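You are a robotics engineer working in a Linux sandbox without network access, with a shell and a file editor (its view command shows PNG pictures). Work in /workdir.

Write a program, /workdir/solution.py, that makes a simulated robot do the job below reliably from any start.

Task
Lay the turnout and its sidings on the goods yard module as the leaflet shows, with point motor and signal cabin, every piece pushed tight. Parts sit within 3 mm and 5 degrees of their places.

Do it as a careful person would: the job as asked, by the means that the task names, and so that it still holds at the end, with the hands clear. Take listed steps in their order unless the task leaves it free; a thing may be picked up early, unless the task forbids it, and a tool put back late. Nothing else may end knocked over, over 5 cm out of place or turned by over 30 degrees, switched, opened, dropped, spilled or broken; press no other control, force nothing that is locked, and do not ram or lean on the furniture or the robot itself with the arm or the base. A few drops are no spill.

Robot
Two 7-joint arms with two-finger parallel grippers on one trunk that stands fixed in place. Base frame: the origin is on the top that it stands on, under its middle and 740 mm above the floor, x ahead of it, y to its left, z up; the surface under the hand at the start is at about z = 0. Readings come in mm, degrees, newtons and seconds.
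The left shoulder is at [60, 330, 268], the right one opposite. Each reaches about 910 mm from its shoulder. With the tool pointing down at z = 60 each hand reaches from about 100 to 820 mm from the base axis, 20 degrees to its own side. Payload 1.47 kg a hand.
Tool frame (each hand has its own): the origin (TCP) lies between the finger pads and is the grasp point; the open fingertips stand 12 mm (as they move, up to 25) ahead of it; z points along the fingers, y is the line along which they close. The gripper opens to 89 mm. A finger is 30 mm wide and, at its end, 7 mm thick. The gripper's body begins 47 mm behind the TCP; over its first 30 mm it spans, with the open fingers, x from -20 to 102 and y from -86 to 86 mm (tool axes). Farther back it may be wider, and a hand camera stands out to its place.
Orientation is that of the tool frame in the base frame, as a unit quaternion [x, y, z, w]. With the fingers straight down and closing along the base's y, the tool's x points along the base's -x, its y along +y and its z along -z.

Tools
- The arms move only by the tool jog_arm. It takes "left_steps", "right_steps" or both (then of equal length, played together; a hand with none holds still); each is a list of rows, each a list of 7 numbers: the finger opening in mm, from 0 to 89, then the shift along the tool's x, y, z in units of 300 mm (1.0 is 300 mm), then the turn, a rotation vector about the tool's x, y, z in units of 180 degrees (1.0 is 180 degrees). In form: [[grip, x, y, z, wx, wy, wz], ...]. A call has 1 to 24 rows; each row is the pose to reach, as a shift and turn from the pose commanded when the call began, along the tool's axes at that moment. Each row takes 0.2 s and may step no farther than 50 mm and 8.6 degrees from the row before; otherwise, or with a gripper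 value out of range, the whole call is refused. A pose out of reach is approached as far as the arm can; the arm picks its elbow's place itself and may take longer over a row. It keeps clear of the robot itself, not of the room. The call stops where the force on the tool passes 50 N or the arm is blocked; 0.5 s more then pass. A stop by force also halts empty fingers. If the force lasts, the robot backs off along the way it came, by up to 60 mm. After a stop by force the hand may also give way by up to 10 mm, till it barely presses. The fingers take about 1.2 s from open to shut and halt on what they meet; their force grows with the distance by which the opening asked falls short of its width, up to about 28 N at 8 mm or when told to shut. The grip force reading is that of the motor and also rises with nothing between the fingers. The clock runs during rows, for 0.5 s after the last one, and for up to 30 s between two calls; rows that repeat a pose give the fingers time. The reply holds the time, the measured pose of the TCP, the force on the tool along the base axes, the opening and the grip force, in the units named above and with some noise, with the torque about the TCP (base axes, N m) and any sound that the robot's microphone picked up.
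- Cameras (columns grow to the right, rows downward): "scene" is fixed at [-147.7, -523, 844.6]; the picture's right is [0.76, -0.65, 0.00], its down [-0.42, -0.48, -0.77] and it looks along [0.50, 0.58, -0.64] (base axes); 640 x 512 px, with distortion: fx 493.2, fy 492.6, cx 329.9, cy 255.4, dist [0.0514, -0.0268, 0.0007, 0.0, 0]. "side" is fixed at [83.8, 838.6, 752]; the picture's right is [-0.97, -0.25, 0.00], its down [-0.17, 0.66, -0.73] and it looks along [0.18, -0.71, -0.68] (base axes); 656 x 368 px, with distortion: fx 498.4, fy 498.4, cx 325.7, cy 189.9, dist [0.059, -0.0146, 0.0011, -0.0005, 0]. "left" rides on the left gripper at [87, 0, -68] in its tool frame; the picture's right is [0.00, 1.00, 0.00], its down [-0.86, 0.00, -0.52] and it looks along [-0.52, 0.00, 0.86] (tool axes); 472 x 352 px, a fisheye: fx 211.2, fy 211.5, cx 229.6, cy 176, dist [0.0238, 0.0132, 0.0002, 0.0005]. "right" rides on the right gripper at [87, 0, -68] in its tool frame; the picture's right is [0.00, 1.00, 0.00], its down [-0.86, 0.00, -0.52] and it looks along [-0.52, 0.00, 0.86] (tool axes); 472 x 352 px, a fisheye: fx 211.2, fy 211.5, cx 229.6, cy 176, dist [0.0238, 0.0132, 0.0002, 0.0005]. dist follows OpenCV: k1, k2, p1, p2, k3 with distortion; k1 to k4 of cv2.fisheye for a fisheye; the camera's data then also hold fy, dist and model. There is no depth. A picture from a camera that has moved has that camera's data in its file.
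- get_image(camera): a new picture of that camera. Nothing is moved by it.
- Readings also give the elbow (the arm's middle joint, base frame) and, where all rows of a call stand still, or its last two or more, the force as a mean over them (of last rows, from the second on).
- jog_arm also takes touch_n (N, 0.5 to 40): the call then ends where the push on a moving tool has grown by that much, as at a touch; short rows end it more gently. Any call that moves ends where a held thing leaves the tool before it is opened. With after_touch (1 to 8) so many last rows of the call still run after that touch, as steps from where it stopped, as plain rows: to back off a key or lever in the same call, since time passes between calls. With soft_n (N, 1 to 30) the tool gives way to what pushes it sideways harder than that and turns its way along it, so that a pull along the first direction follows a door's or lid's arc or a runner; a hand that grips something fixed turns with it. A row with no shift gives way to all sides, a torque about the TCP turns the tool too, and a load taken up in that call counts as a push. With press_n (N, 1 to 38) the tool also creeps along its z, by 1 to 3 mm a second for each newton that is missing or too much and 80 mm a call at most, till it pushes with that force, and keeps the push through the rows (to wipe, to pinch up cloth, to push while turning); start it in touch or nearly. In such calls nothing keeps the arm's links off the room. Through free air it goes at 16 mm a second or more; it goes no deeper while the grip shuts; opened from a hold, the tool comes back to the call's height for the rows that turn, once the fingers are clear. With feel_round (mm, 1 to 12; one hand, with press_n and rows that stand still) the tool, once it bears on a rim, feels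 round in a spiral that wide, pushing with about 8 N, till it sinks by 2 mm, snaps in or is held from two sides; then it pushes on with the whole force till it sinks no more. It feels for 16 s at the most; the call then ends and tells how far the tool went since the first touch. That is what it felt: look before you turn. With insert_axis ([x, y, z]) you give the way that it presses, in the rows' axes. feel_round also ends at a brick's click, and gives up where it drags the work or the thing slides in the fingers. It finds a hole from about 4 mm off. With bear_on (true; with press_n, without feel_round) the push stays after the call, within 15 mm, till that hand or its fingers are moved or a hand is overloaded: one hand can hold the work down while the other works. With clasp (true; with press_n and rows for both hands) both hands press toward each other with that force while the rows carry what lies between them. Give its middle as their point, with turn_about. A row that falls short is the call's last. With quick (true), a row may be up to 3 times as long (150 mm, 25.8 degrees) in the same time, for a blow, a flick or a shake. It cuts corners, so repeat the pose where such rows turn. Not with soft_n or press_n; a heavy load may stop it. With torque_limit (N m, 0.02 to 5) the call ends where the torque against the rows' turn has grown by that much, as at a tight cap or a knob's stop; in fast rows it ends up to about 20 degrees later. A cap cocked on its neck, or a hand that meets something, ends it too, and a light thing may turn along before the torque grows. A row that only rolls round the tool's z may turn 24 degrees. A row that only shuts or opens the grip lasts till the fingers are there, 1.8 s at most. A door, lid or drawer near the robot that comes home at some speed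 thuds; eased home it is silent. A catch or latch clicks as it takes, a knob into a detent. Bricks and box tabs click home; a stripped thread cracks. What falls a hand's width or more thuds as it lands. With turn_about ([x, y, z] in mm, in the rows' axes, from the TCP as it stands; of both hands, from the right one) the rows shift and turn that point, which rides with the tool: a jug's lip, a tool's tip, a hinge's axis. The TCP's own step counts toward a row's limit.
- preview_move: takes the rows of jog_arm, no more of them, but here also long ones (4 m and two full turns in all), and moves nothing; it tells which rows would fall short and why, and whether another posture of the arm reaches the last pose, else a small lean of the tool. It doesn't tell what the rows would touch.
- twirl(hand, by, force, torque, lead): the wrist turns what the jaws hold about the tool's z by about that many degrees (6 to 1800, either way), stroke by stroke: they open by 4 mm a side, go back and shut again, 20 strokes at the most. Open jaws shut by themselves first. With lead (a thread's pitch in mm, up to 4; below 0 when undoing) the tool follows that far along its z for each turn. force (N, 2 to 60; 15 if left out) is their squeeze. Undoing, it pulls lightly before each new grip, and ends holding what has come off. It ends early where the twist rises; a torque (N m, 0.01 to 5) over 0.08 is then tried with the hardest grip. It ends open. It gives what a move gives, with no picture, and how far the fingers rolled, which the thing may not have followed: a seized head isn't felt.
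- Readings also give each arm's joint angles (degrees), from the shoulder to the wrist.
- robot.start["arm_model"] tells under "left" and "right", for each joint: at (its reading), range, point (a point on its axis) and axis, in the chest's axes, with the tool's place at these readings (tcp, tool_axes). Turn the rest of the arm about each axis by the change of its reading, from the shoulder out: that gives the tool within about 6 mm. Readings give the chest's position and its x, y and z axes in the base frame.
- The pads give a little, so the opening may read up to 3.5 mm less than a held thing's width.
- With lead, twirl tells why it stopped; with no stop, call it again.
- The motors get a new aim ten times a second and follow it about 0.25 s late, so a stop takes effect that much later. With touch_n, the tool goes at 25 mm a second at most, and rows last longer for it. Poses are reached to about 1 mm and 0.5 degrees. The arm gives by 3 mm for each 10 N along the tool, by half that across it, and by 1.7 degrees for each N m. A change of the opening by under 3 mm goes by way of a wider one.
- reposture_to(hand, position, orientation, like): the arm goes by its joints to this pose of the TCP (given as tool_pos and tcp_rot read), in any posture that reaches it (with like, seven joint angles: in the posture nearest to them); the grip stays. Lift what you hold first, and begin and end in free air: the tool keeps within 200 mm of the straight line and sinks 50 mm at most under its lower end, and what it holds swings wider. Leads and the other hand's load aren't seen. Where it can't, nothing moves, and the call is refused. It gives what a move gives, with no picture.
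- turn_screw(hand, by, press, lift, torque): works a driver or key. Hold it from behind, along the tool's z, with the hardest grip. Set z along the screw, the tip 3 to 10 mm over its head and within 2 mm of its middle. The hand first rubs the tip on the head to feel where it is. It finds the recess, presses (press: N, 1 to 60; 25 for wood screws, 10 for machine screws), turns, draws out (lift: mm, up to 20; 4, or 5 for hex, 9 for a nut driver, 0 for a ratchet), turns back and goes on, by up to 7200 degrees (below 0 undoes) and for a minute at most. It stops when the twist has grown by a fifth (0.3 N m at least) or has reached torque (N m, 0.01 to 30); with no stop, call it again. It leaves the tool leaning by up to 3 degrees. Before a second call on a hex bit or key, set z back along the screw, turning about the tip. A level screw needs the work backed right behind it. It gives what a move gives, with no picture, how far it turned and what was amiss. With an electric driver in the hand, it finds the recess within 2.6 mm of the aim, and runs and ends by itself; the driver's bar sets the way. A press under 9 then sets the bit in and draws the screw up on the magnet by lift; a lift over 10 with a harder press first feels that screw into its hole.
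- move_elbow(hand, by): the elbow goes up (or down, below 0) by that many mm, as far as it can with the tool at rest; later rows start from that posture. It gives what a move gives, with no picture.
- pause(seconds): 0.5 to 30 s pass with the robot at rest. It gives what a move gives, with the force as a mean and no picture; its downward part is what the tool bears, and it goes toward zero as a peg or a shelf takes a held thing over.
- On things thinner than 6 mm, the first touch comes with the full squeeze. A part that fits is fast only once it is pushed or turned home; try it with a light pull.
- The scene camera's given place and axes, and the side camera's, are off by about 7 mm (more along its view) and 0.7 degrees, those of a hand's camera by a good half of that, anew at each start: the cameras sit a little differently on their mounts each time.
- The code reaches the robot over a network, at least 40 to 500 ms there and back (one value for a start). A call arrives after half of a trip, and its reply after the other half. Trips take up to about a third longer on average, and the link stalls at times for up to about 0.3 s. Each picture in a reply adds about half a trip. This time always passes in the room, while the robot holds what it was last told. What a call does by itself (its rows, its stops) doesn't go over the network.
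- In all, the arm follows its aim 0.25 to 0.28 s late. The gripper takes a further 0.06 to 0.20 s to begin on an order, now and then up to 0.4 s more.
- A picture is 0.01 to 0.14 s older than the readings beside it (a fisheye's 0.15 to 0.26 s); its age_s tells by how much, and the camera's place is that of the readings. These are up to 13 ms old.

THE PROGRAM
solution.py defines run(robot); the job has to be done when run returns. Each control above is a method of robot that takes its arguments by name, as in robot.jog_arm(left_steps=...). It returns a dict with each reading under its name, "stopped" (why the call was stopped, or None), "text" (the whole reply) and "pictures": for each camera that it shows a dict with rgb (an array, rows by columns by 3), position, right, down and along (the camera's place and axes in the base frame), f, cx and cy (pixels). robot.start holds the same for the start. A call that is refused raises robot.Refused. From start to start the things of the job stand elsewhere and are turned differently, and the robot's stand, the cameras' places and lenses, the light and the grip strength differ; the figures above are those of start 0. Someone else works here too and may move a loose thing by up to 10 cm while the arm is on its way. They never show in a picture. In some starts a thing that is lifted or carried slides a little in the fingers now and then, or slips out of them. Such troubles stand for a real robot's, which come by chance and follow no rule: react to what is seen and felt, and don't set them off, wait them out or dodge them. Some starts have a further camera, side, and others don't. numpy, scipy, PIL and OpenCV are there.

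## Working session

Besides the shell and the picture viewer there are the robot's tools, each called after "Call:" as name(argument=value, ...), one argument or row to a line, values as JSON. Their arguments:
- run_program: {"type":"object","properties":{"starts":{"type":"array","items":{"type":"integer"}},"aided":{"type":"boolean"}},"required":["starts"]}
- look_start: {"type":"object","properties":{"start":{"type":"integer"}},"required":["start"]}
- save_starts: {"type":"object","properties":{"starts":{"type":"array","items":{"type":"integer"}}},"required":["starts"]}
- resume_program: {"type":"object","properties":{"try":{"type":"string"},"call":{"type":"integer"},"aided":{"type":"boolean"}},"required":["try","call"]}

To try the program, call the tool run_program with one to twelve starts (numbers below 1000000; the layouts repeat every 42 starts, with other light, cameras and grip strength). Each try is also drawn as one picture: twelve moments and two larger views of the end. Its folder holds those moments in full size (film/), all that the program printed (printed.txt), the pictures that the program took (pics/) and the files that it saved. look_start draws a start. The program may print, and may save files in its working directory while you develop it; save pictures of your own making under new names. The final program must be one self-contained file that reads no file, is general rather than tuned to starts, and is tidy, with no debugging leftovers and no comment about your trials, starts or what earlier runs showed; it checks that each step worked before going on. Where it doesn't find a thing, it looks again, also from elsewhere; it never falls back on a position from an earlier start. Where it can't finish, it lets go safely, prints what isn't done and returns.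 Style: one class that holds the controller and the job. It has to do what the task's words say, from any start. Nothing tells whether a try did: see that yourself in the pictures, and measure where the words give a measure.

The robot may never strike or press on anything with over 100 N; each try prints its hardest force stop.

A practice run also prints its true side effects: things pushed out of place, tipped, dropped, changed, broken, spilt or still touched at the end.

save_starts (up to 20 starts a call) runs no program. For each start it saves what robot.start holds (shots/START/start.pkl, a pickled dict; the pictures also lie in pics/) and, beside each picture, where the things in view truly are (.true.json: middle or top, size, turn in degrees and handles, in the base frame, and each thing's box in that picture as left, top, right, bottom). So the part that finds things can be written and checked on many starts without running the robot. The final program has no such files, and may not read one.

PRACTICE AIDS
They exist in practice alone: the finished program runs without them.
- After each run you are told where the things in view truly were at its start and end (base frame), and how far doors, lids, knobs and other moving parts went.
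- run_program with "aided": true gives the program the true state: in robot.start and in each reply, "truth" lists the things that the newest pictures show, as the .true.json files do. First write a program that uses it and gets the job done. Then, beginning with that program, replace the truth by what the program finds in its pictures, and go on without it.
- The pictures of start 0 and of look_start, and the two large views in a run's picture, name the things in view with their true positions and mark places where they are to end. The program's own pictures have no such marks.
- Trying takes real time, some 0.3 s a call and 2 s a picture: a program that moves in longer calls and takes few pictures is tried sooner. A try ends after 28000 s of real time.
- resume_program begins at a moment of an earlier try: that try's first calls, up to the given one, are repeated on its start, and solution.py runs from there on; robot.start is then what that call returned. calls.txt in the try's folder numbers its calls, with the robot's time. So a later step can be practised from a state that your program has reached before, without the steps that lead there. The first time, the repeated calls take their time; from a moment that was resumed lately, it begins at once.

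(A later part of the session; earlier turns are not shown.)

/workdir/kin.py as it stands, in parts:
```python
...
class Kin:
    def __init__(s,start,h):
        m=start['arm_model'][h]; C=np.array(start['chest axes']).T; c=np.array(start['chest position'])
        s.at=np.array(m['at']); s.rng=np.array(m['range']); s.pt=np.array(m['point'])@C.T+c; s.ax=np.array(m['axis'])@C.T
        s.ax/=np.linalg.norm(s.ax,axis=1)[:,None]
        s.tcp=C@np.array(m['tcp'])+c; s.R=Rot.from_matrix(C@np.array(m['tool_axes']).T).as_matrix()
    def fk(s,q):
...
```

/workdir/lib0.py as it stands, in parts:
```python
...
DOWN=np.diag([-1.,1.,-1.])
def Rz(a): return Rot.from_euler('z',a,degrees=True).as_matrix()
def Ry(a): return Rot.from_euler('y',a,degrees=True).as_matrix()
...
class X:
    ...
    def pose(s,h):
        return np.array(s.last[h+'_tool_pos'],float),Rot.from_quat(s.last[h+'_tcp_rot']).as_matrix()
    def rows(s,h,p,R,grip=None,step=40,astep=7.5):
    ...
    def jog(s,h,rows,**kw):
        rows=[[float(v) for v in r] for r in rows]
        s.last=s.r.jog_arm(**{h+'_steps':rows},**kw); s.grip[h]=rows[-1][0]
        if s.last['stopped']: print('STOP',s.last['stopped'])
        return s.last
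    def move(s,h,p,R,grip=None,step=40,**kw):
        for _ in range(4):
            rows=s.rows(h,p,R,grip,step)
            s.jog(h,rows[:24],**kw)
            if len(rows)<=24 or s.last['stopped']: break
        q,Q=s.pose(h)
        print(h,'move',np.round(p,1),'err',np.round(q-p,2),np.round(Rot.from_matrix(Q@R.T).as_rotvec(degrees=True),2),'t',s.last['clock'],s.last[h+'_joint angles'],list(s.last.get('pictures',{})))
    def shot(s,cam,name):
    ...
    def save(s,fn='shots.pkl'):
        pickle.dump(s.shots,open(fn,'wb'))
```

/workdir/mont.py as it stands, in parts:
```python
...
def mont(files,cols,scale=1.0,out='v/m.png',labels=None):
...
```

View /workdir/v/m.png

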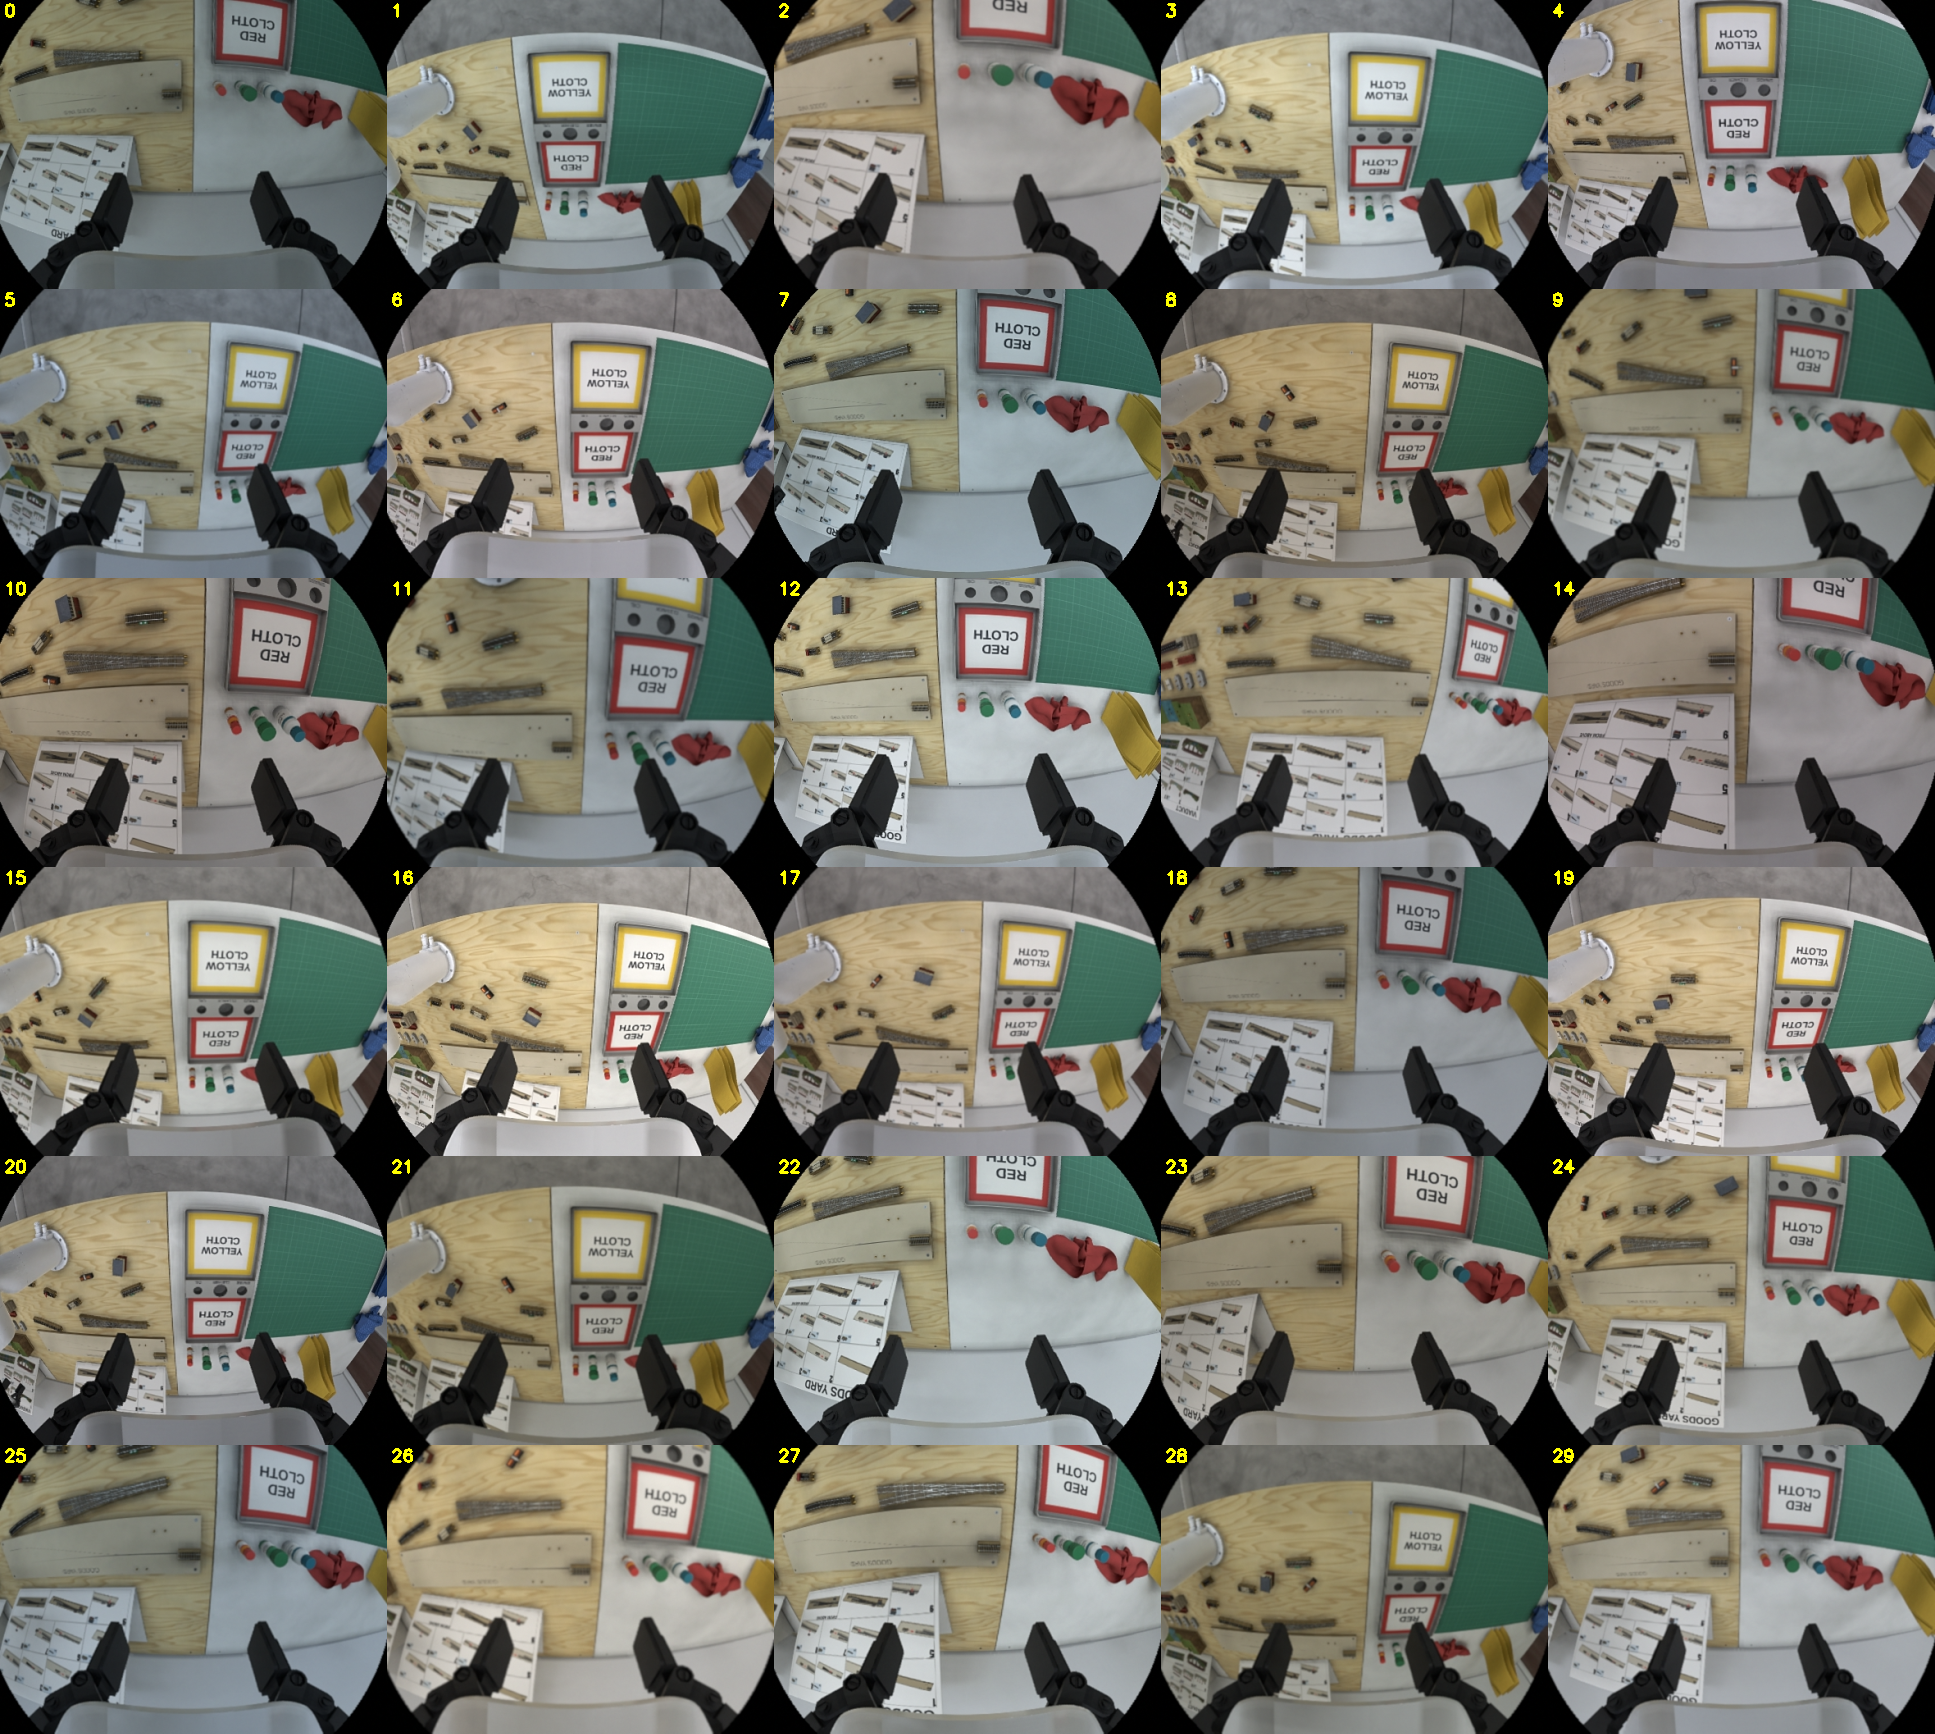

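```bash
cd /workdir; cat > lib1.py <<'E'
class Y(X):
    def __init__(s,robot):
        super().__init__(robot); st=robot.start; s.k={}
        for h in('left','right'):
            m=st['arm_model'][h]; C=np.array(st['chest axes']).T; c=np.array(st['chest position'])
            ax=np.array(m['axis'])@C.T; ax/=np.linalg.norm(ax,axis=1)[:,None]
            s.k[h]=dict(at=np.array(m['at']),rng=np.array(m['range']),pt=np.array(m['point'])@C.T+c,ax=ax,tcp=C@np.array(m['tcp'])+c,R=Rot.from_matrix(C@np.array(m['tool_axes']).T).as_matrix())
    def fk(s,h,q):
        k=s.k[h];q=np.atleast_2d(q);n=len(q)
        Rs=Rot.from_rotvec((k['ax']*np.radians(q-k['at'])[...,None]).reshape(-1,3)).as_matrix().reshape(n,7,3,3)
        R=np.tile(np.eye(3),(n,1,1));t=np.zeros((n,3));P=[];A=[]
        for i in range(7):
            P.append(R@k['pt'][i]+t);A.append(R@k['ax'][i]);R=R@Rs[:,i];t=P[-1]-R@k['pt'][i]
        return R@k['tcp']+t,R@k['R'],np.stack(P,1),np.stack(A,1)
    def ik(s,h,p,R,allq=False):
        k=s.k[h];S=k['pt'][0];sg=k['ax'][0][2];W=np.array(p)-247*R[:,2]
        az=np.degrees(np.arctan2(W[1]-S[1],W[0]-S[0]))
        q=np.array([[sg*az-j3,j2,j3,140,0,50,j7] for j2,j3 in((-10,0),(-25,30),(-25,-30),(-40,60),(-40,-60)) for j7 in(-150,-60,60,150)],float)
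        lo,hi=k['rng'][:,0]+6,k['rng'][:,1]-6
        for it in range(30):
            t,Q,P,A=s.fk(h,q)
            e=np.c_[p-t,300*Rot.from_matrix(R@Q.transpose(0,2,1)).as_rotvec()]
            J=np.concatenate([np.cross(A,t[:,None]-P),300*A],2)
            dq=np.degrees((J@np.linalg.solve(J.transpose(0,2,1)@J+100*np.eye(6),e[...,None]))[...,0])
            dq*=np.minimum(1,25/np.abs(dq).max(1).clip(1e-9))[:,None]
            q=np.clip(q+dq,lo,hi)
        ok=np.linalg.norm(e,axis=1)<0.5
        if not ok.any(): return None
        q=q[ok];now=np.array(s.last[h+'_joint angles'])
        c=(q[:,2]/60)**2+(q[:,4]/40)**2+(np.maximum(0,-q[:,1]-40)/20)**2+(np.maximum(0,15-np.minimum(q-lo,hi-q))**2).sum(1)/200+np.abs(q-now).max(1)/400
        return q[np.argsort(c)] if allq else q[np.argmin(c)]
    def go(s,h,p,R,quiet=False):
        p=np.array(p,float);q=s.ik(h,p,R)
        if q is None: print('no ik',p); return False
        try: s.last=s.r.reposture_to(hand=h,position=p.tolist(),orientation=Rot.from_matrix(R).as_quat().tolist(),like=q.tolist())
        except s.r.Refused as e: print('refused',p,np.round(q),e); return False
        a,Q=s.pose(h)
        if not quiet: print(h,'go',np.round(p,1),'err',np.round(a-p,2),np.round(Rot.from_matrix(Q@R.T).as_rotvec(degrees=True),2),'t',s.last['clock'],np.round(q),np.abs(q-s.last[h+'_joint angles']).max().round(1),s.last['stopped'])
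        return True
    def shot(s,cam,name):
        r=super().shot(cam,name)
        for k in s.last:
            if k.endswith(('_tool_pos','_tcp_rot','opening','angles')): s.shots[name][k]=s.last[k]
        return r
    def look(s,name,tgt,yaw,lean,dist,ray=(-0.52,0,0.86)):
        R=Rz(yaw)@Ry(lean)@DOWN
        cam=np.array(tgt,float)-R@np.array(ray)*dist
        p=cam-R@np.array([87,0,-68.])
        if s.go('left',p,R):
            s.last=s.r.pause(seconds=0.5); s.shot('left',name)
E
cat > exp4.py <<'E'
def run(robot):
    x=Y(robot)
    T={t['name']:t for t in robot.start['truth']}
    x.go('right',[300,-450,337],Rz(-90)@DOWN)
    x.go('left',[350,500,250],Rz(-90)@DOWN)
    # precision of small moves
    R=Rz(-90)@DOWN
    for tgt in ([400,450,120],[400,450,80],[400,470,80],[401,470,80],[401,470,79],[450,300,80]):
        x.move('left',tgt,R)
        x.last=robot.pause(seconds=0.5); print('   paused',np.round(x.pose('left')[0]-tgt,2))
        x.jog('left',[[89,0,0,0,0,0,0]]); print('   zero row',np.round(x.pose('left')[0]-tgt,2))
        for i in range(2): x.move('left',tgt,R)
    k=0
    for c in ([330,520,0],[330,300,0],[330,100,0]):
        for yaw,lean,d in ((-90,30,260),(-30,30,260),(-150,30,260),(-90,0,260),(90,30,260)):
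            x.look(f'cal{k}',c,yaw,lean,d);k+=1
    for y in (520,440,360,280,200,120,40,-30):
        x.look(f'board{y}',[440,y,12],-90,30,170)
    x.go('left',[400,400,200],R)
    for yaw in (-30,-90,-150,60):
        x.look(f'stub{yaw}',[460,510,12],yaw,20,150)
    x.go('left',[400,400,200],R)
    x.save()
E
cat lib0.py lib1.py exp4.py > solution.py
```

```text
(no output)
```

Call:
run_program(
  starts=[1],
  aided=true,
)

```text
start 1: the program ran to its end; ended at 175 s after 109 calls; force stops 0; side effects: none; picture: runs/007_start1/film.png
truly, at the start (base frame, mm): feeder track section middle [259.0, 499.0, 10.0], turned -16.0 degrees; turnout section middle [335.0, 371.0, 9.0], turned -3.0 degrees; level crossing section middle [239.0, 275.0, 9.0], turned 29.0 degrees; red buffer stop middle [238.0, 174.0, 13.0], turned 4.0 degrees; curved track section middle [330.0, 123.0, 9.0], turned 11.0 degrees; concrete buffer stop middle [312.0, -29.0, 14.0], turned -29.0 degrees; point motor middle [244.0, 407.0, 9.0], turned -67.0 degrees; signal cabin middle [176.0, 435.0, 23.0], turned 32.0 degrees; pier footing middle [365.0, -112.0, 11.0], turned -91.0 degrees; grey cleaning caddy middle [187.0, 715.0, 12.0], turned -90.0 degrees; stone abutment middle [250.0, -114.0, 31.0], turned 94.0 degrees; pier footing middle [365.0, -174.0, 11.0], turned -91.0 degrees; goods yard leaflet middle [659.0, 191.0, 133.0], turned -87.0 degrees; girder span middle [297.0, -165.0, 8.0], turned -92.0 degrees; pier footing middle [365.0, -236.0, 11.0], turned -93.0 degrees
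truly, at the end (base frame, mm): feeder track section middle [259.0, 499.0, 10.0], turned -16.0 degrees; turnout section middle [335.0, 371.0, 9.0], turned -3.0 degrees; level crossing section middle [239.0, 275.0, 9.0], turned 29.0 degrees; red buffer stop middle [238.0, 174.0, 13.0], turned 4.0 degrees; curved track section middle [330.0, 123.0, 9.0], turned 11.0 degrees; concrete buffer stop middle [312.0, -29.0, 14.0], turned -29.0 degrees; point motor middle [244.0, 407.0, 9.0], turned -67.0 degrees; signal cabin middle [176.0, 435.0, 23.0], turned 32.0 degrees; oil bottle middle [437.0, 636.0, 36.0], turned -90.0 degrees; swab tube middle [437.0, 691.0, 43.0], turned -90.0 degrees; girder span middle [297.0, -421.0, 8.0], turned -92.0 degrees; goods yard leaflet middle [659.0, 191.0, 133.0], turned -87.0 degrees; track deck middle [242.0, -357.0, 8.0], turned -90.0 degrees; girder span middle [297.0, -293.0, 8.0], turned -92.0 degrees; pier cap middle [365.0, -299.0, 9.0], turned -87.0 degrees; rail cleaner bottle middle [437.0, 752.0, 48.0], turned -90.0 degrees
330.  336.1 158.9] err [ 0.2   0.34 -0.15] [ 0.08 -0.28 -0.09] t 82.3 [   3.  -30.  -25.  157.   19.   62. -119.] 1.4 None
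left go [330.   63.9 158.9] err [-0.2  -0.14  0.15] [ 0.25  0.1  -0.06] t 90.3 [ 63.   7.  -9. 121. -16.  78. 151.] 3.1 None
left go [361.2  82.  158.9] err [-0.33  0.03 -0.15] [-0.08 -0.21 -0.12] t 99.0 [ -19.   27.   64.  110.  -15.   87. -157.] 0.6 None
left go [298.8  82.  158.9] err [-0.07 -0.07 -0.05] [ 0.27 -0.04 -0.06] t 107.0 [ 36. -20.  25. 151. -28.  51. 109.] 1.5 None
left go [330.  148.2 155.6] err [ 0.1 -0.1  0.2] [-0.08  0.24  0.16] t 110.4 [ 36. -23.  -2. 152.  -1.  51. 125.] 1.1 None
left go [330.  136.1 158.9] err [-0.3   0.14 -0.15] [ 0.18 -0.14  0.12] t 117.2 [ 56. -36. -36. 163.  13.  35. -76.] 0.6 None
left go [440.  482.1  80.4] err [ 0.1   0.19 -0.02] [-0.24  0.12 -0.14] t 123.8 [ -1.   3. -10. 144. -51.  39. 121.] 8.7 None
left go [440.  402.1  80.4] err [-0.2   0.09  0.08] [-0.08 -0.04 -0.18] t 126.9 [ 10.   2.  -8. 144. -45.  45. 128.] 3.9 None
left go [440.  322.1  80.4] err [0.3  0.19 0.28] [-0.24  0.12 -0.14] t 130.7 [ 22.   5.  -7. 140. -38.  50. 133.] 2.4 None
left go [440.  242.1  80.4] err [0.1  0.49 0.38] [-0.08 -0.04 -0.18] t 134.0 [ 35.   9. -10. 134. -31.  55. 138.] 1.2 None
left go [440.  162.1  80.4] err [-0.2   0.89 -0.02] [ 0.1   0.1  -0.06] t 137.0 [ 47.  16. -12. 124. -24.  60. 141.] 0.1 None
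left go [440.   82.1  80.4] err [0.4  0.89 0.18] [-0.   -0.04  0.16] t 139.9 [ 58.  25. -16. 112. -17.  66. 142.] 0.8 None
left go [440.    2.1  80.4] err [0.   1.09 0.18] [-0.   -0.04  0.16] t 143.1 [ 65.  35. -20.  96.  -9.  73. 141.] 0.4 None
left go [440.  -67.9  80.4] err [-0.1   0.69 -0.12] [-0.   -0.04  0.16] t 146.2 [ 69.  47. -23.  77.  -2.  82. 141.] 0.3 None
left go [400. 400. 200.] err [-0.3  1.2 -0.2] [0.16 0.   0.16] t 150.6 [-11. -22.  -0. 144.  -0.  59.  78.] 0.2 None
left go [485.4 495.3  66.2] err [-0.49  0.36 -0.34] [-0.19  0.21 -0.08] t 153.6 [  2.  22. -18. 117.  -9.  56. 140.] 0.9 None
left go [460.  480.7  66.2] err [-0.6  -0.68  0.56] [ 0.19  0.01 -0.08] t 157.0 [  3.   7. -18. 141. -34.  32. 104.] 1.5 None
left go [434.6 495.3  66.2] err [-0.71 -0.24  0.66] [-0.28  0.12  0.1 ] t 161.3 [-23.   0.  -4. 157. -21.   3.  24.] 12.2 None
left go [474.7 535.4  66.2] err [-0.16 -0.49  0.46] [-0.05  0.07  0.1 ] t 167.5 [ -47.   25.   18.  112.    3.   62. -151.] 2.1 None
left go [400. 400. 200.] err [ 0.2 -0.1  0.9] [ 0.16  0.   -0.  ] t 174.7 [-13. -22.   1. 144.   1.  59.  78.] 0.6 None
```

```bash
cd /workdir; cat runs/007_start1/printed.txt | cut -c1-170
```

```text
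right go [ 300. -450.  337.] err [0.8 0.6 0. ] [ 0.08 -0.08  0.16] t 3.0 [ -18.  -42.   -6.  134.   -4.   87. -112.] 1.1 None
left go [350. 500. 250.] err [-0.2  0.2 -0.1] [ 0.08 -0.08 -0.16] t 5.8 [-36. -27.   5. 139.   2.  68.  57.] 0.4 None
left move [400 450 120] err [-0.4 -0.3 -0.6] [-0.    0.32  0.08] t 7.5 [-31.4, -11.2, 12.1, 148.2, 3.3, 43.1, 68.2] []
   paused [0.3 0.1 0.3]
   zero row [0.3 0.1 0.3]
left move [400 450 120] err [-0.1  0.2 -0.6] [-0.32 -0.16 -0.16] t 10.9 [-31.3, -11.3, 11.8, 148.4, 3.9, 42.7, 67.2] []
left move [400 450 120] err [ 0.7 -0.1 -0.3] [-0.    0.16 -0.16] t 12.7 [-31.3, -11.1, 12.1, 148.1, 3.3, 43.0, 67.9] []
left move [400 450  80] err [-0.5  0.2  0.4] [ 0.16 -0.16  0.16] t 13.7 [-31.6, -5.5, 12.4, 150.7, 1.9, 34.5, 69.3] []
   paused [-0.6  0.2  0.5]
   zero row [-0.6  0.2  0.5]
left move [400 450  80] err [ 0.3 -0.5  0.5] [0.08 0.41 0.16] t 17.0 [-31.6, -5.0, 12.5, 150.1, 1.5, 35.3, 69.8] []
left move [400 450  80] err [-0.5  0.3 -1. ] [-0.24  0.08 -0.32] t 18.0 [-31.6, -5.1, 12.2, 150.5, 2.3, 34.7, 68.4] []
left move [400 470  80] err [ 0.2  0.1 -0.1] [ 0.08 -0.24  0.16] t 19.1 [-32.9, -4.0, 10.7, 149.3, 1.3, 34.4, 66.9] []
   paused [ 0.4 -0.1  0.1]
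   zero row [ 0.4 -0.2  0. ]
left move [400 470  80] err [-0.5  0.5 -0.2] [ 0.16 -0.32  0.16] t 22.4 [-33.0, -4.1, 10.6, 149.4, 1.2, 34.4, 66.8] []
left move [400 470  80] err [ 0.5 -0.1  0.6] [ 0.08  0.41 -0.32] t 23.5 [-32.9, -3.8, 10.8, 148.6, 0.8, 35.5, 66.9] []
left move [401 470  80] err [-0.4 -0.3 -0.6] [-0.24  0.08  0.16] t 24.5 [-32.9, -3.7, 10.6, 148.9, 1.5, 34.9, 66.7] []
   paused [-0.3 -0.4 -0.4]
   zero row [-0.3 -0.4 -0.4]
left move [401 470  80] err [-0.4 -0.4  0.8] [-0.16 -0.    0.16] t 27.8 [-32.9, -3.9, 10.6, 148.8, 1.6, 35.1, 66.6] []
left move [401 470  80] err [ 0.2  0.2 -0.4] [ 0.16 -0.32 -0.32] t 28.8 [-32.8, -3.8, 10.7, 149.2, 1.1, 34.3, 66.6] []
left move [401 470  79] err [0.3 0.2 0.6] [0.08 0.57 0.16] t 29.9 [-32.9, -3.4, 10.7, 148.5, 0.7, 35.2, 67.5] []
   paused [0.3 0.2 0.6]
   zero row [0.3 0.2 0.6]
left move [401 470  79] err [-0.6 -0.7 -0.8] [-0.16 -0.    0.16] t 33.2 [-32.8, -3.6, 10.6, 149.0, 1.5, 34.6, 66.7] []
left move [401 470  79] err [0.5 0.  0.8] [ 0.08 -0.24 -0.08] t 34.5 [-32.8, -3.7, 10.6, 149.0, 1.3, 34.5, 66.6] []
left move [450 300  80] err [-0.8  2.1  0.2] [-0.24  0.08 -0.16] t 37.0 [-19.7, 0.0, 23.8, 144.5, 0.3, 35.6, 93.7] []
   paused [-0.8  2.   0.1]
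   zero row [-0.7  0.4  0.1]
left move [450 300  80] err [-0.1 -0.3 -1.1] [ 0.24 -0.08 -0.16] t 41.1 [-19.5, 0.3, 24.0, 144.5, -0.6, 35.1, 94.9] []
left move [450 300  80] err [1.  1.  0.3] [-0.24  0.08  0.4 ] t 42.2 [-19.6, 0.3, 23.8, 144.1, 0.1, 35.6, 94.5] []
left go [330.  483.9 158.9] err [-1.1   0.26 -0.25] [-0.26 -0.26  0.02] t 43.9 [-44. -38.  32. 164. -15.  41.  85.] 0.6 None
left go [361.2 502.  158.9] err [ 0.27 -0.17  0.35] [ 0.  0. -0.] t 47.9 [-18.  -2.   1. 132. -22.  73. 145.] 0.8 None
no ik [298.77322359 501.97121223 158.85355283]
left go [330.  568.2 155.6] err [-0.3 -0.6 -0.2] [ 0.16  0.   -0.  ] t 52.5 [-40. -15.  -1. 146.  -0.  50.  49.] 1.0 None
left go [330.  556.1 158.9] err [-0.4   0.54 -0.25] [-0.08  0.01  0.33] t 59.1 [ -50.    1.   -2.  128.   19.   76. -150.] 10.1 None
left go [330.  263.9 158.9] err [-0.5   0.66 -0.35] [-0.   -0.16 -0.04] t 67.5 [ 20. -21.  13. 151. -23.  68. 133.] 2.4 None
left go [361.2 282.  158.9] err [0.67 0.63 0.45] [-0.25 -0.08  0.08] t 70.9 [  5.  -2.  10. 131.  -7.  81. 168.] 0.3 None
no ik [298.77322359 281.97121223 158.85355283]
left go [330.  348.2 155.6] err [-0.2  0.2 -0.1] [0.24 0.08 0.16] t 75.4 [ -6. -36.   2. 161.   1.  55.  85.] 0.7 None
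left go [330.  336.1 158.9] err [ 0.2   0.34 -0.15] [ 0.08 -0.28 -0.09] t 82.3 [   3.  -30.  -25.  157.   19.   62. -119.] 1.4 None
left go [330.   63.9 158.9] err [-0.2  -0.14  0.15] [ 0.25  0.1  -0.06] t 90.3 [ 63.   7.  -9. 121. -16.  78. 151.] 3.1 None
left go [361.2  82.  158.9] err [-0.33  0.03 -0.15] [-0.08 -0.21 -0.12] t 99.0 [ -19.   27.   64.  110.  -15.   87. -157.] 0.6 None
left go [298.8  82.  158.9] err [-0.07 -0.07 -0.05] [ 0.27 -0.04 -0.06] t 107.0 [ 36. -20.  25. 151. -28.  51. 109.] 1.5 None
left go [330.  148.2 155.6] err [ 0.1 -0.1  0.2] [-0.08  0.24  0.16] t 110.4 [ 36. -23.  -2. 152.  -1.  51. 125.] 1.1 None
left go [330.  136.1 158.9] err [-0.3   0.14 -0.15] [ 0.18 -0.14  0.12] t 117.2 [ 56. -36. -36. 163.  13.  35. -76.] 0.6 None
left go [440.  482.1  80.4] err [ 0.1   0.19 -0.02] [-0.24  0.12 -0.14] t 123.8 [ -1.   3. -10. 144. -51.  39. 121.] 8.7 None
left go [440.  402.1  80.4] err [-0.2   0.09  0.08] [-0.08 -0.04 -0.18] t 126.9 [ 10.   2.  -8. 144. -45.  45. 128.] 3.9 None
left go [440.  322.1  80.4] err [0.3  0.19 0.28] [-0.24  0.12 -0.14] t 130.7 [ 22.   5.  -7. 140. -38.  50. 133.] 2.4 None
left go [440.  242.1  80.4] err [0.1  0.49 0.38] [-0.08 -0.04 -0.18] t 134.0 [ 35.   9. -10. 134. -31.  55. 138.] 1.2 None
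left go [440.  162.1  80.4] err [-0.2   0.89 -0.02] [ 0.1   0.1  -0.06] t 137.0 [ 47.  16. -12. 124. -24.  60. 141.] 0.1 None
left go [440.   82.1  80.4] err [0.4  0.89 0.18] [-0.   -0.04  0.16] t 139.9 [ 58.  25. -16. 112. -17.  66. 142.] 0.8 None
left go [440.    2.1  80.4] err [0.   1.09 0.18] [-0.   -0.04  0.16] t 143.1 [ 65.  35. -20.  96.  -9.  73. 141.] 0.4 None
left go [440.  -67.9  80.4] err [-0.1   0.69 -0.12] [-0.   -0.04  0.16] t 146.2 [ 69.  47. -23.  77.  -2.  82. 141.] 0.3 None
left go [400. 400. 200.] err [-0.3  1.2 -0.2] [0.16 0.   0.16] t 150.6 [-11. -22.  -0. 144.  -0.  59.  78.] 0.2 None
left go [485.4 495.3  66.2] err [-0.49  0.36 -0.34] [-0.19  0.21 -0.08] t 153.6 [  2.  22. -18. 117.  -9.  56. 140.] 0.9 None
left go [460.  480.7  66.2] err [-0.6  -0.68  0.56] [ 0.19  0.01 -0.08] t 157.0 [  3.   7. -18. 141. -34.  32. 104.] 1.5 None
left go [434.6 495.3  66.2] err [-0.71 -0.24  0.66] [-0.28  0.12  0.1 ] t 161.3 [-23.   0.  -4. 157. -21.   3.  24.] 12.2 None
left go [474.7 535.4  66.2] err [-0.16 -0.49  0.46] [-0.05  0.07  0.1 ] t 167.5 [ -47.   25.   18.  112.    3.   62. -151.] 2.1 None
left go [400. 400. 200.] err [ 0.2 -0.1  0.9] [ 0.16  0.   -0.  ] t 174.7 [-13. -22.   1. 144.   1.  59.  78.] 0.6 None
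```

```bash
cd /workdir; cat > calib.py <<'E'
import numpy as np, cv2, pickle, itertools
from scipy.spatial.transform import Rotation as Rot
from scipy.optimize import least_squares
def cam_pose(pic,fix):
    A=np.array([pic['right'],pic['down'],pic['along']],float).T
    return np.array(pic['position'],float)+A@fix[:3], A@Rot.from_rotvec(fix[3:],degrees=True).as_matrix()
def pix(pic,d):
    k=pic['dist'];r=np.hypot(d[...,0],d[...,1])+1e-9;t=np.arctan2(r,d[...,2]);t2=t*t
    s=t*(1+t2*(k[0]+t2*(k[1]+t2*(k[2]+t2*k[3]))))/r
    return np.stack([pic['f']*s*d[...,0]+pic['cx'],pic['fy']*s*d[...,1]+pic['cy']],-1)
def proj(pic,fix,P):
    o,A=cam_pose(pic,fix); return pix(pic,(P-o)@A)
def ortho(pic,fix,x0,y0,nx,ny,res,z,interp=cv2.INTER_CUBIC):
    X,Y=np.meshgrid(x0+res*np.arange(nx),y0+res*np.arange(ny),indexing='ij')
    P=np.stack([X,Y,np.full_like(X,z)],-1);o,A=cam_pose(pic,fix);d=(P-o)@A
    q=pix(pic,d).astype(np.float32)
    im=cv2.remap(pic['rgb'],q[...,0],q[...,1],interp)
    h,w=pic['rgb'].shape[:2]
    ok=(q[...,1]>3)&(q[...,1]<205)&(np.hypot(q[...,0]-w/2,q[...,1]-h/2)<205)
    return im,ok,P-o
def calibrate(pics,fix=None,verbose=False):
    fix=np.zeros(6) if fix is None else fix
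    x0,y0,nx,ny=0.,-250.,600,1000
    for reach in (14,4,3):
        maps=[]
        for p in pics:
            im,ok,d=ortho(p,fix,x0,y0,nx,ny,1.0,0.)
            im=im.astype(np.float32)+4
            g=np.log(im[...,2]*0.6+im[...,1]*0.4)
            hp=cv2.GaussianBlur(g,(0,0),1.0)-cv2.GaussianBlur(g,(0,0),4)
            ok&=(-d[...,2]>0.62*np.linalg.norm(d,axis=-1))
            sm=cv2.GaussianBlur(im,(0,0),1.5)
            wood=ok&(sm[...,0]>1.2*sm[...,2])&(sm[...,1]>0.7*np.median(sm[...,1][ok]))&(abs(hp)<0.12)
            maps.append((hp,cv2.erode(wood.astype(np.uint8),np.ones((37,37)))>0,cv2.erode(ok.astype(np.uint8),np.ones((33+2*reach,)*2))>0))
        obs=[]
        for a,b in itertools.combinations(range(len(pics)),2):
            good=np.argwhere((maps[a][1]&maps[b][1]&maps[b][2])[::16,::16])*16
            for i,j in good:
                if min(i,j,nx-1-i,ny-1-j)<16+reach: continue
                c=cv2.matchTemplate(maps[b][0][i-16-reach:i+17+reach,j-16-reach:j+17+reach],maps[a][0][i-16:i+17,j-16:j+17],cv2.TM_CCOEFF_NORMED)
                u,v=np.unravel_index(c.argmax(),c.shape)
                if c[u,v]<0.6 or min(u,v)==0 or max(u,v)==2*reach: continue
                w=c[u-1:u+2,v-1:v+2].astype(float)
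                gr=np.array([w[2,1]-w[0,1],w[1,2]-w[1,0]])/2;xy=(w[2,2]+w[0,0]-w[0,2]-w[2,0])/4
                H=-np.array([[w[2,1]+w[0,1]-2*w[1,1],xy],[xy,w[1,2]+w[1,0]-2*w[1,1]]])
                if np.linalg.eigvalsh(H)[0]<0.003: continue
                s=np.linalg.solve(H,gr)+[u-reach,v-reach]
                obs.append((a,b,[x0+i,y0+j,0],[x0+i+s[0],y0+j+s[1],0],np.linalg.cholesky(H/0.1).T))
        ia,ib,Pa,Pb,L=[np.array(v) for v in zip(*obs)]
        def poses(f):
            o,A=zip(*[cam_pose(p,f) for p in pics]);return np.array(o),np.array(A)
        o,A=poses(fix)
        ra=np.einsum('ni,nij->nj',Pa-o[ia],A[ia]);rb=np.einsum('ni,nij->nj',Pb-o[ib],A[ib])
        def res(f):
            o,A=poses(f)
            def hit(i,r):
                d=np.einsum('nij,nj->ni',A[i],r);return (o[i]-d*(o[i][:,2]/d[:,2])[:,None])[:,:2]
            return np.r_[np.einsum('nij,nj->ni',L,hit(ia,ra)-hit(ib,rb)).ravel(),f[:3]/20,f[3:]/2]
        s=least_squares(res,fix,loss='soft_l1',f_scale=0.3) ; s=least_squares(res,s.x,loss='cauchy',f_scale=0.3);fix=s.x
        if verbose: print(len(obs),np.round(fix,3),np.median(abs(s.fun)).round(3))
    return fix
if __name__=='__main__':
    import time
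    S=pickle.load(open('runs/007_start1/shots.pkl','rb'))
    ks=[k for k in S if k.startswith('cal')];print(ks)
    t=time.time();calibrate([S[k] for k in ks],verbose=True);print(time.time()-t)
    for sub in ([0,1,3,4],[5,6,8,9],[10,11,12,13,14],[0,5,10,11,12],[1,5,12]):
        print(sub);calibrate([S[f'cal{k}'] for k in sub],verbose=True)
E
python3 calib.py
```

```text
['cal0', 'cal1', 'cal3', 'cal4', 'cal5', 'cal6', 'cal8', 'cal9', 'cal10', 'cal11', 'cal12', 'cal13', 'cal14']
2433 [-2.521  0.595  1.423 -0.277  0.009  0.392] 0.123
3012 [-2.553  0.623  1.431 -0.269  0.015  0.395] 0.12
3057 [-2.551  0.622  1.431 -0.27   0.014  0.395] 0.119
14.769605159759521
[0, 1, 3, 4]
242 [-1.44600e+00 -2.00000e-03  1.26382e+02 -2.16000e-01  3.00000e-02
  6.72000e-01] 0.089
25 [-2.618  1.333  0.145 -0.106  0.015  0.801] 0.082
328 [-1.43600e+00  9.00000e-03  1.28113e+02 -2.13000e-01  3.30000e-02
  6.59000e-01] 0.092
[5, 6, 8, 9]
298 [-2.0490e+00  3.2300e-01  4.3785e+01 -3.0300e-01  1.0000e-02  8.5600e-01] 0.073
181 [-2.532  0.506  3.973 -0.289  0.013  0.821] 0.069
346 [-1.9260e+00  2.9300e-01  5.8869e+01 -2.9400e-01  2.0000e-02  8.0500e-01] 0.071
[10, 11, 12, 13, 14]
574 [-2.0200e+00  4.3300e-01  4.1774e+01 -2.8500e-01 -9.0000e-03  7.2100e-01] 0.088
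418 [-1.9290e+00  3.3500e-01  5.0174e+01 -2.9500e-01 -8.0000e-03  7.0500e-01] 0.075
392 [-1.9310e+00  3.5500e-01  4.9069e+01 -2.9200e-01 -1.0000e-02  6.7500e-01] 0.082
[0, 5, 10, 11, 12]
228 [-2.753  0.771  1.386 -0.275  0.031  0.392] 0.089
305 [-2.769  0.898  1.411 -0.251  0.034  0.403] 0.099
312 [-2.764  0.898  1.405 -0.25   0.033  0.402] 0.099
[1, 5, 12]
92 [-2.556  0.655  1.037 -0.252  0.064  0.398] 0.042
119 [-2.534  0.54   1.054 -0.261  0.057  0.381] 0.042
122 [-2.523  0.507  1.075 -0.265  0.053  0.378] 0.041
```

```bash
cd /workdir; cat > meas.py <<'E'
from calib import *
def ray(pic,fix,uv):
    uv=np.atleast_2d(np.array(uv,float));a=(uv-[pic['cx'],pic['cy']])/[pic['f'],pic['fy']];td=np.hypot(*a.T);t=td.copy();k=pic['dist']
    for _ in range(10): t2=t*t;t=td/(1+t2*(k[0]+t2*(k[1]+t2*(k[2]+t2*k[3]))))
    o,A=cam_pose(pic,fix);d=np.c_[a*(np.sin(t)/td)[:,None],np.cos(t)]
    return o,d@A.T
def tri(rays):
    M=np.zeros((3,3));b=np.zeros(3)
    for o,d in rays:
        N=np.eye(3)-np.outer(d,d);M+=N;b+=N@o
    P=np.linalg.solve(M,b);return P,[np.linalg.norm(np.cross(P-o,d)).round(2) for o,d in rays]
def plane(pic,fix,o,ex,ey,xr,yr,res):
    U,V=np.meshgrid(np.arange(xr[0],xr[1],res),np.arange(yr[1],yr[0],-res))
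    P=np.asarray(o,float)+U[...,None]*np.asarray(ex,float)+V[...,None]*np.asarray(ey,float)
    q=proj(pic,fix,P).astype(np.float32)
    return cv2.remap(np.ascontiguousarray(pic['rgb'][...,::-1]),q[...,0],q[...,1],cv2.INTER_LANCZOS4)
def grid(im,xr,yr,res,step=10,gain=1.0,tick=1):
    im=np.clip(im*gain,0,255).astype(np.uint8)
    for x in np.arange(np.ceil(xr[0]/tick)*tick,xr[1],tick):
        u=int(round((x-xr[0])/res));big=x%step==0
        cv2.line(im,(u,0),(u,12 if big else (8 if x%5==0 else 4)),(255,0,0),1)
        if big: cv2.putText(im,str(int(x)),(u+2,24),0,0.4,(255,0,0),1)
    for y in np.arange(np.ceil(yr[0]/tick)*tick,yr[1],tick):
        v=int(round((yr[1]-y)/res));big=y%step==0
        cv2.line(im,(0,v),(12 if big else (8 if y%5==0 else 4),v),(255,0,0),1)
        if big:
            cv2.putText(im,str(int(y)),(14,v+4),0,0.4,(255,0,0),1)
            for x in np.arange(np.ceil(xr[0]/step)*step,xr[1],step): cv2.drawMarker(im,(int(round((x-xr[0])/res)),v),(255,0,255),0,5,1)
    return im
FIX1=np.array([-2.551,0.622,1.431,-0.27,0.014,0.395])
E
python3 - <<'E'
from meas import *; from mont import mont
S=pickle.load(open('runs/007_start1/shots.pkl','rb'))
ims=[]
for k in ('board520','stub-30','stub-150','stub60'):
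    xr=(-580,-400);yr=(360,520)
    ims.append(grid(plane(S[k],FIX1,[0,0,12],[0,-1,0],[1,0,0],xr,yr,0.2),xr,yr,0.2,20))
mont(ims,2,1,'v/m.png')
E
```

```text
(no output)
```

View /workdir/v/m.png

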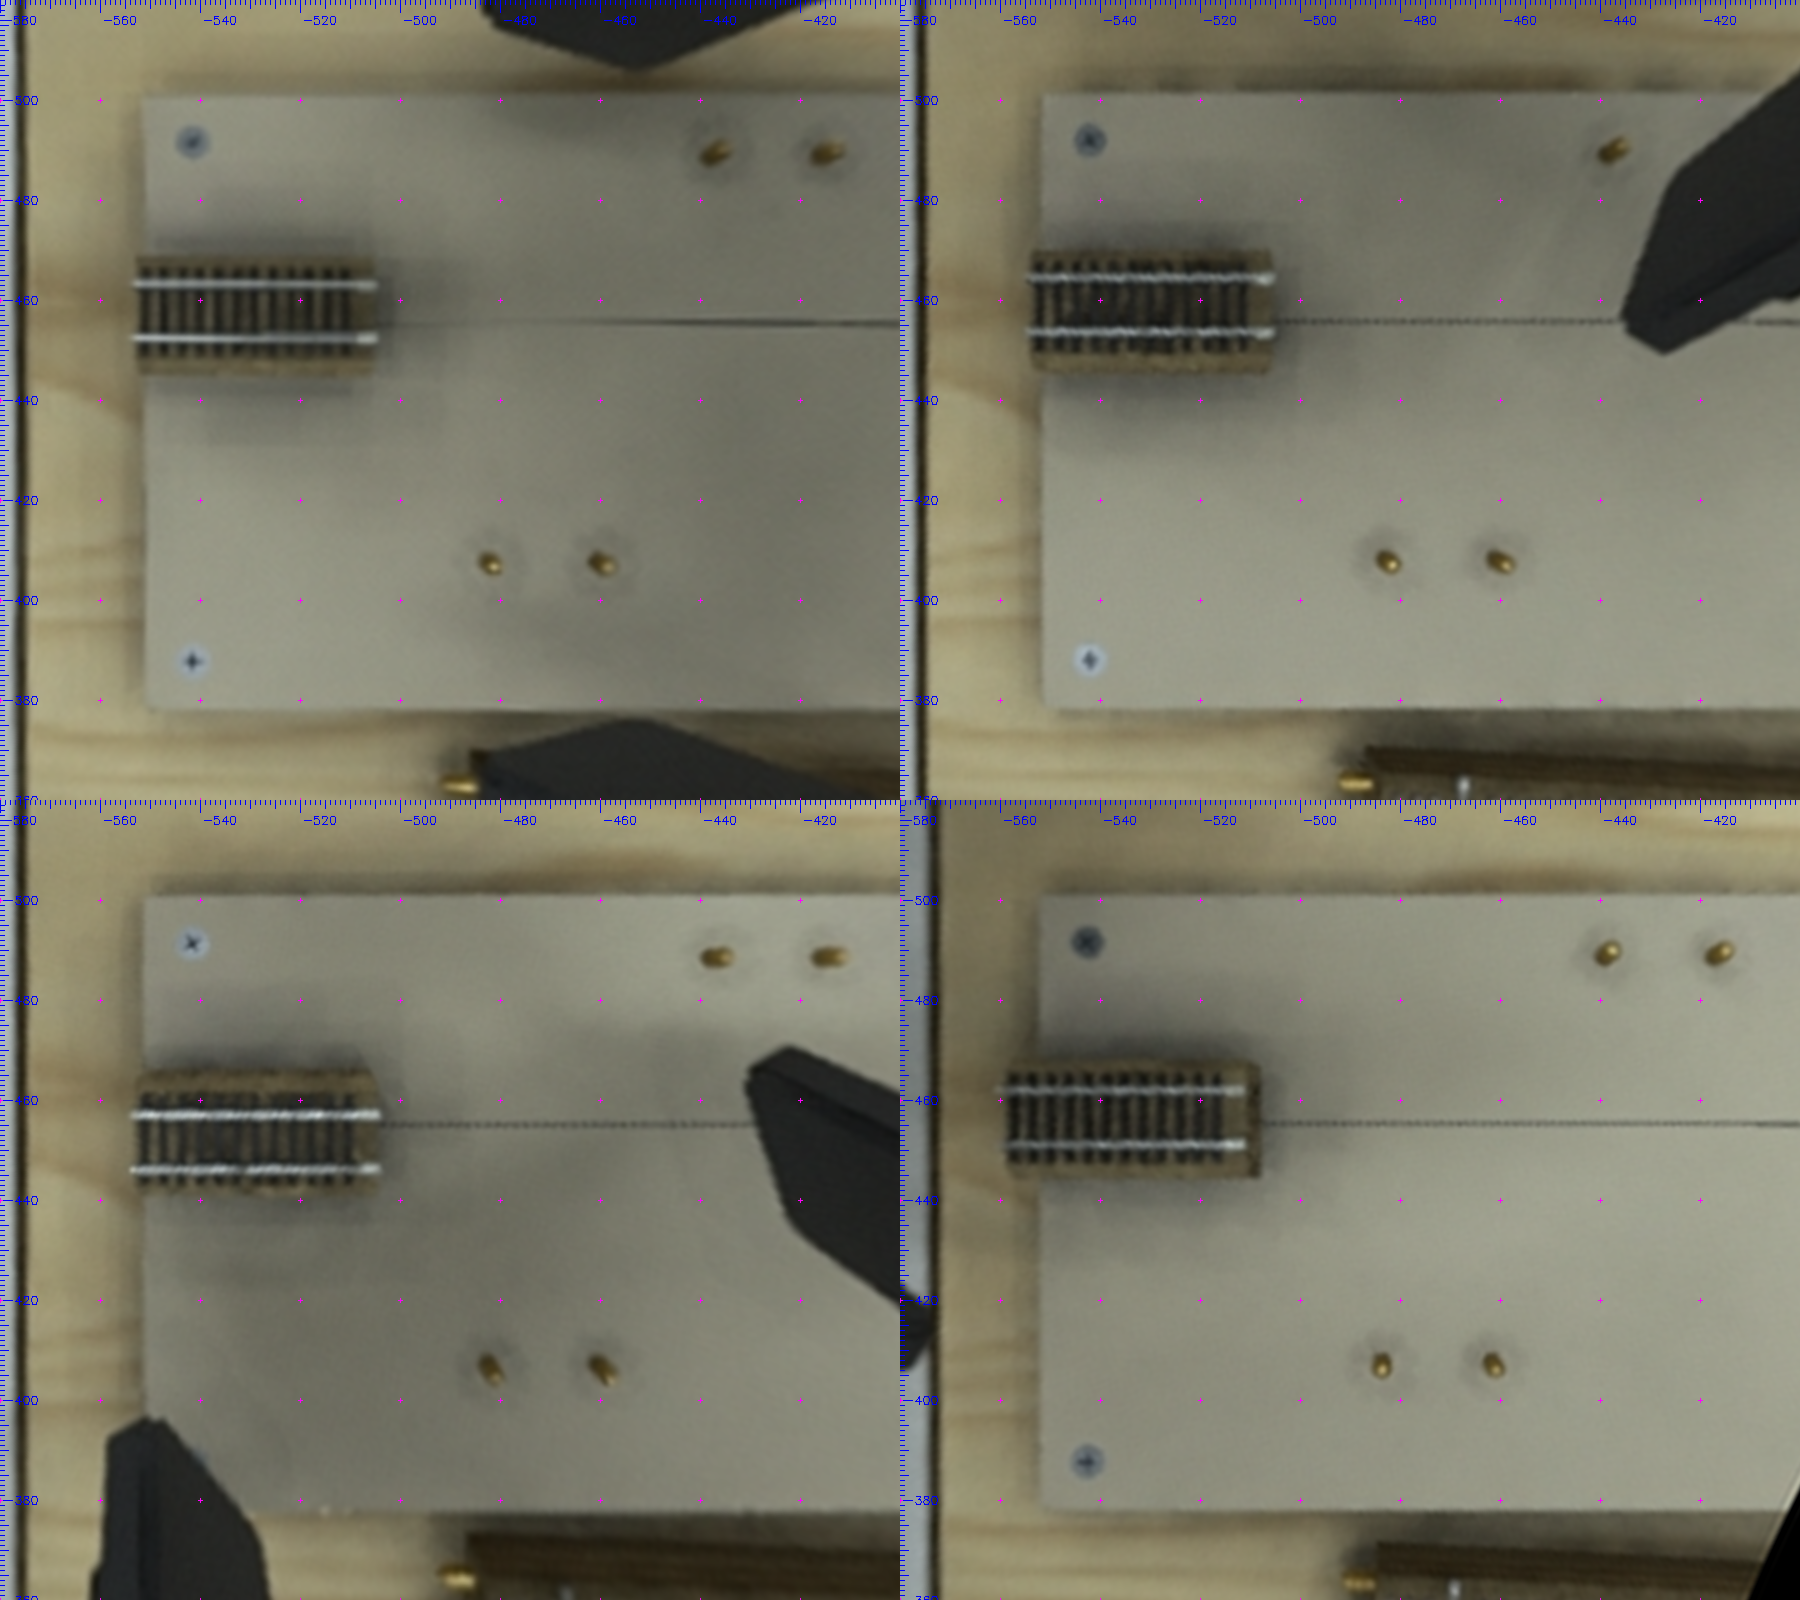

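```bash
cd /workdir; python3 - <<'E'
from meas import *; from mont import mont
S=pickle.load(open('runs/007_start1/shots.pkl','rb'))
def blob(k,P,r=3.4):
    pic=S[k];q=proj(pic,FIX1,np.array(P,float))
    if not(8<q[1]<215 and np.hypot(q[0]-236,q[1]-176)<200): return None
    im=plane(pic,FIX1,P,[1,0,0],[0,1,0],(-10,10.01),(-10.01,10),0.25).astype(float)
    f=np.log(im[...,0]+3)-np.log(im[...,2]+3);f-=np.median(f)
    yy,xx=np.mgrid[-24:25,-24:25]*0.25;t=(np.hypot(xx,yy)<r).astype(np.float32)
    c=cv2.matchTemplate(f.astype(np.float32),cv2.GaussianBlur(t,(0,0),3),cv2.TM_CCOEFF_NORMED);v,u=np.unravel_index(c.argmax(),c.shape)
    if c.max()<0.75 or min(u,v)==0 or max(u,v)==c.shape[0]-1: return None
    du=(c[v,u+1]-c[v,u-1])/2/(2*c[v,u]-c[v,u+1]-c[v,u-1]);dv=(c[v+1,u]-c[v-1,u])/2/(2*c[v,u]-c[v+1,u]-c[v-1,u])
    Q=np.array(P)+[(u+du+24)*.25-10,10-(v+dv+24)*.25,0];o,_=cam_pose(pic,FIX1);d=Q-o
    return o,d/np.linalg.norm(d)
for P in ([491.7,541.7,12],[387.8,541.7,12]):
    R=[b for b in (blob(k,P) for k in S) if b];print(len(R),tri(R))
ims=[]
for k,y in (('board360',360),('board200',200),('board40',40),('board-30',-10)):
    xr=(-y-100,-y+100);yr=(360,520)
    ims.append(grid(plane(S[k],FIX1,[0,0,12],[0,-1,0],[1,0,0],xr,yr,0.22),xr,yr,0.22,20))
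mont(ims,2,1,'v/m.png')
E
```

```text
9 (array([491.93267227, 541.61924885,  10.62719872]), [np.float64(0.55), np.float64(1.0), np.float64(0.39), np.float64(2.02), np.float64(0.13), np.float64(0.55), np.float64(0.83), np.float64(0.19), np.float64(0.46)])
10 (array([387.70361175, 541.71336637,  12.09549853]), [np.float64(0.38), np.float64(0.02), np.float64(0.54), np.float64(0.32), np.float64(0.34), np.float64(0.27), np.float64(0.22), np.float64(0.58), np.float64(0.44), np.float64(0.74)])
```

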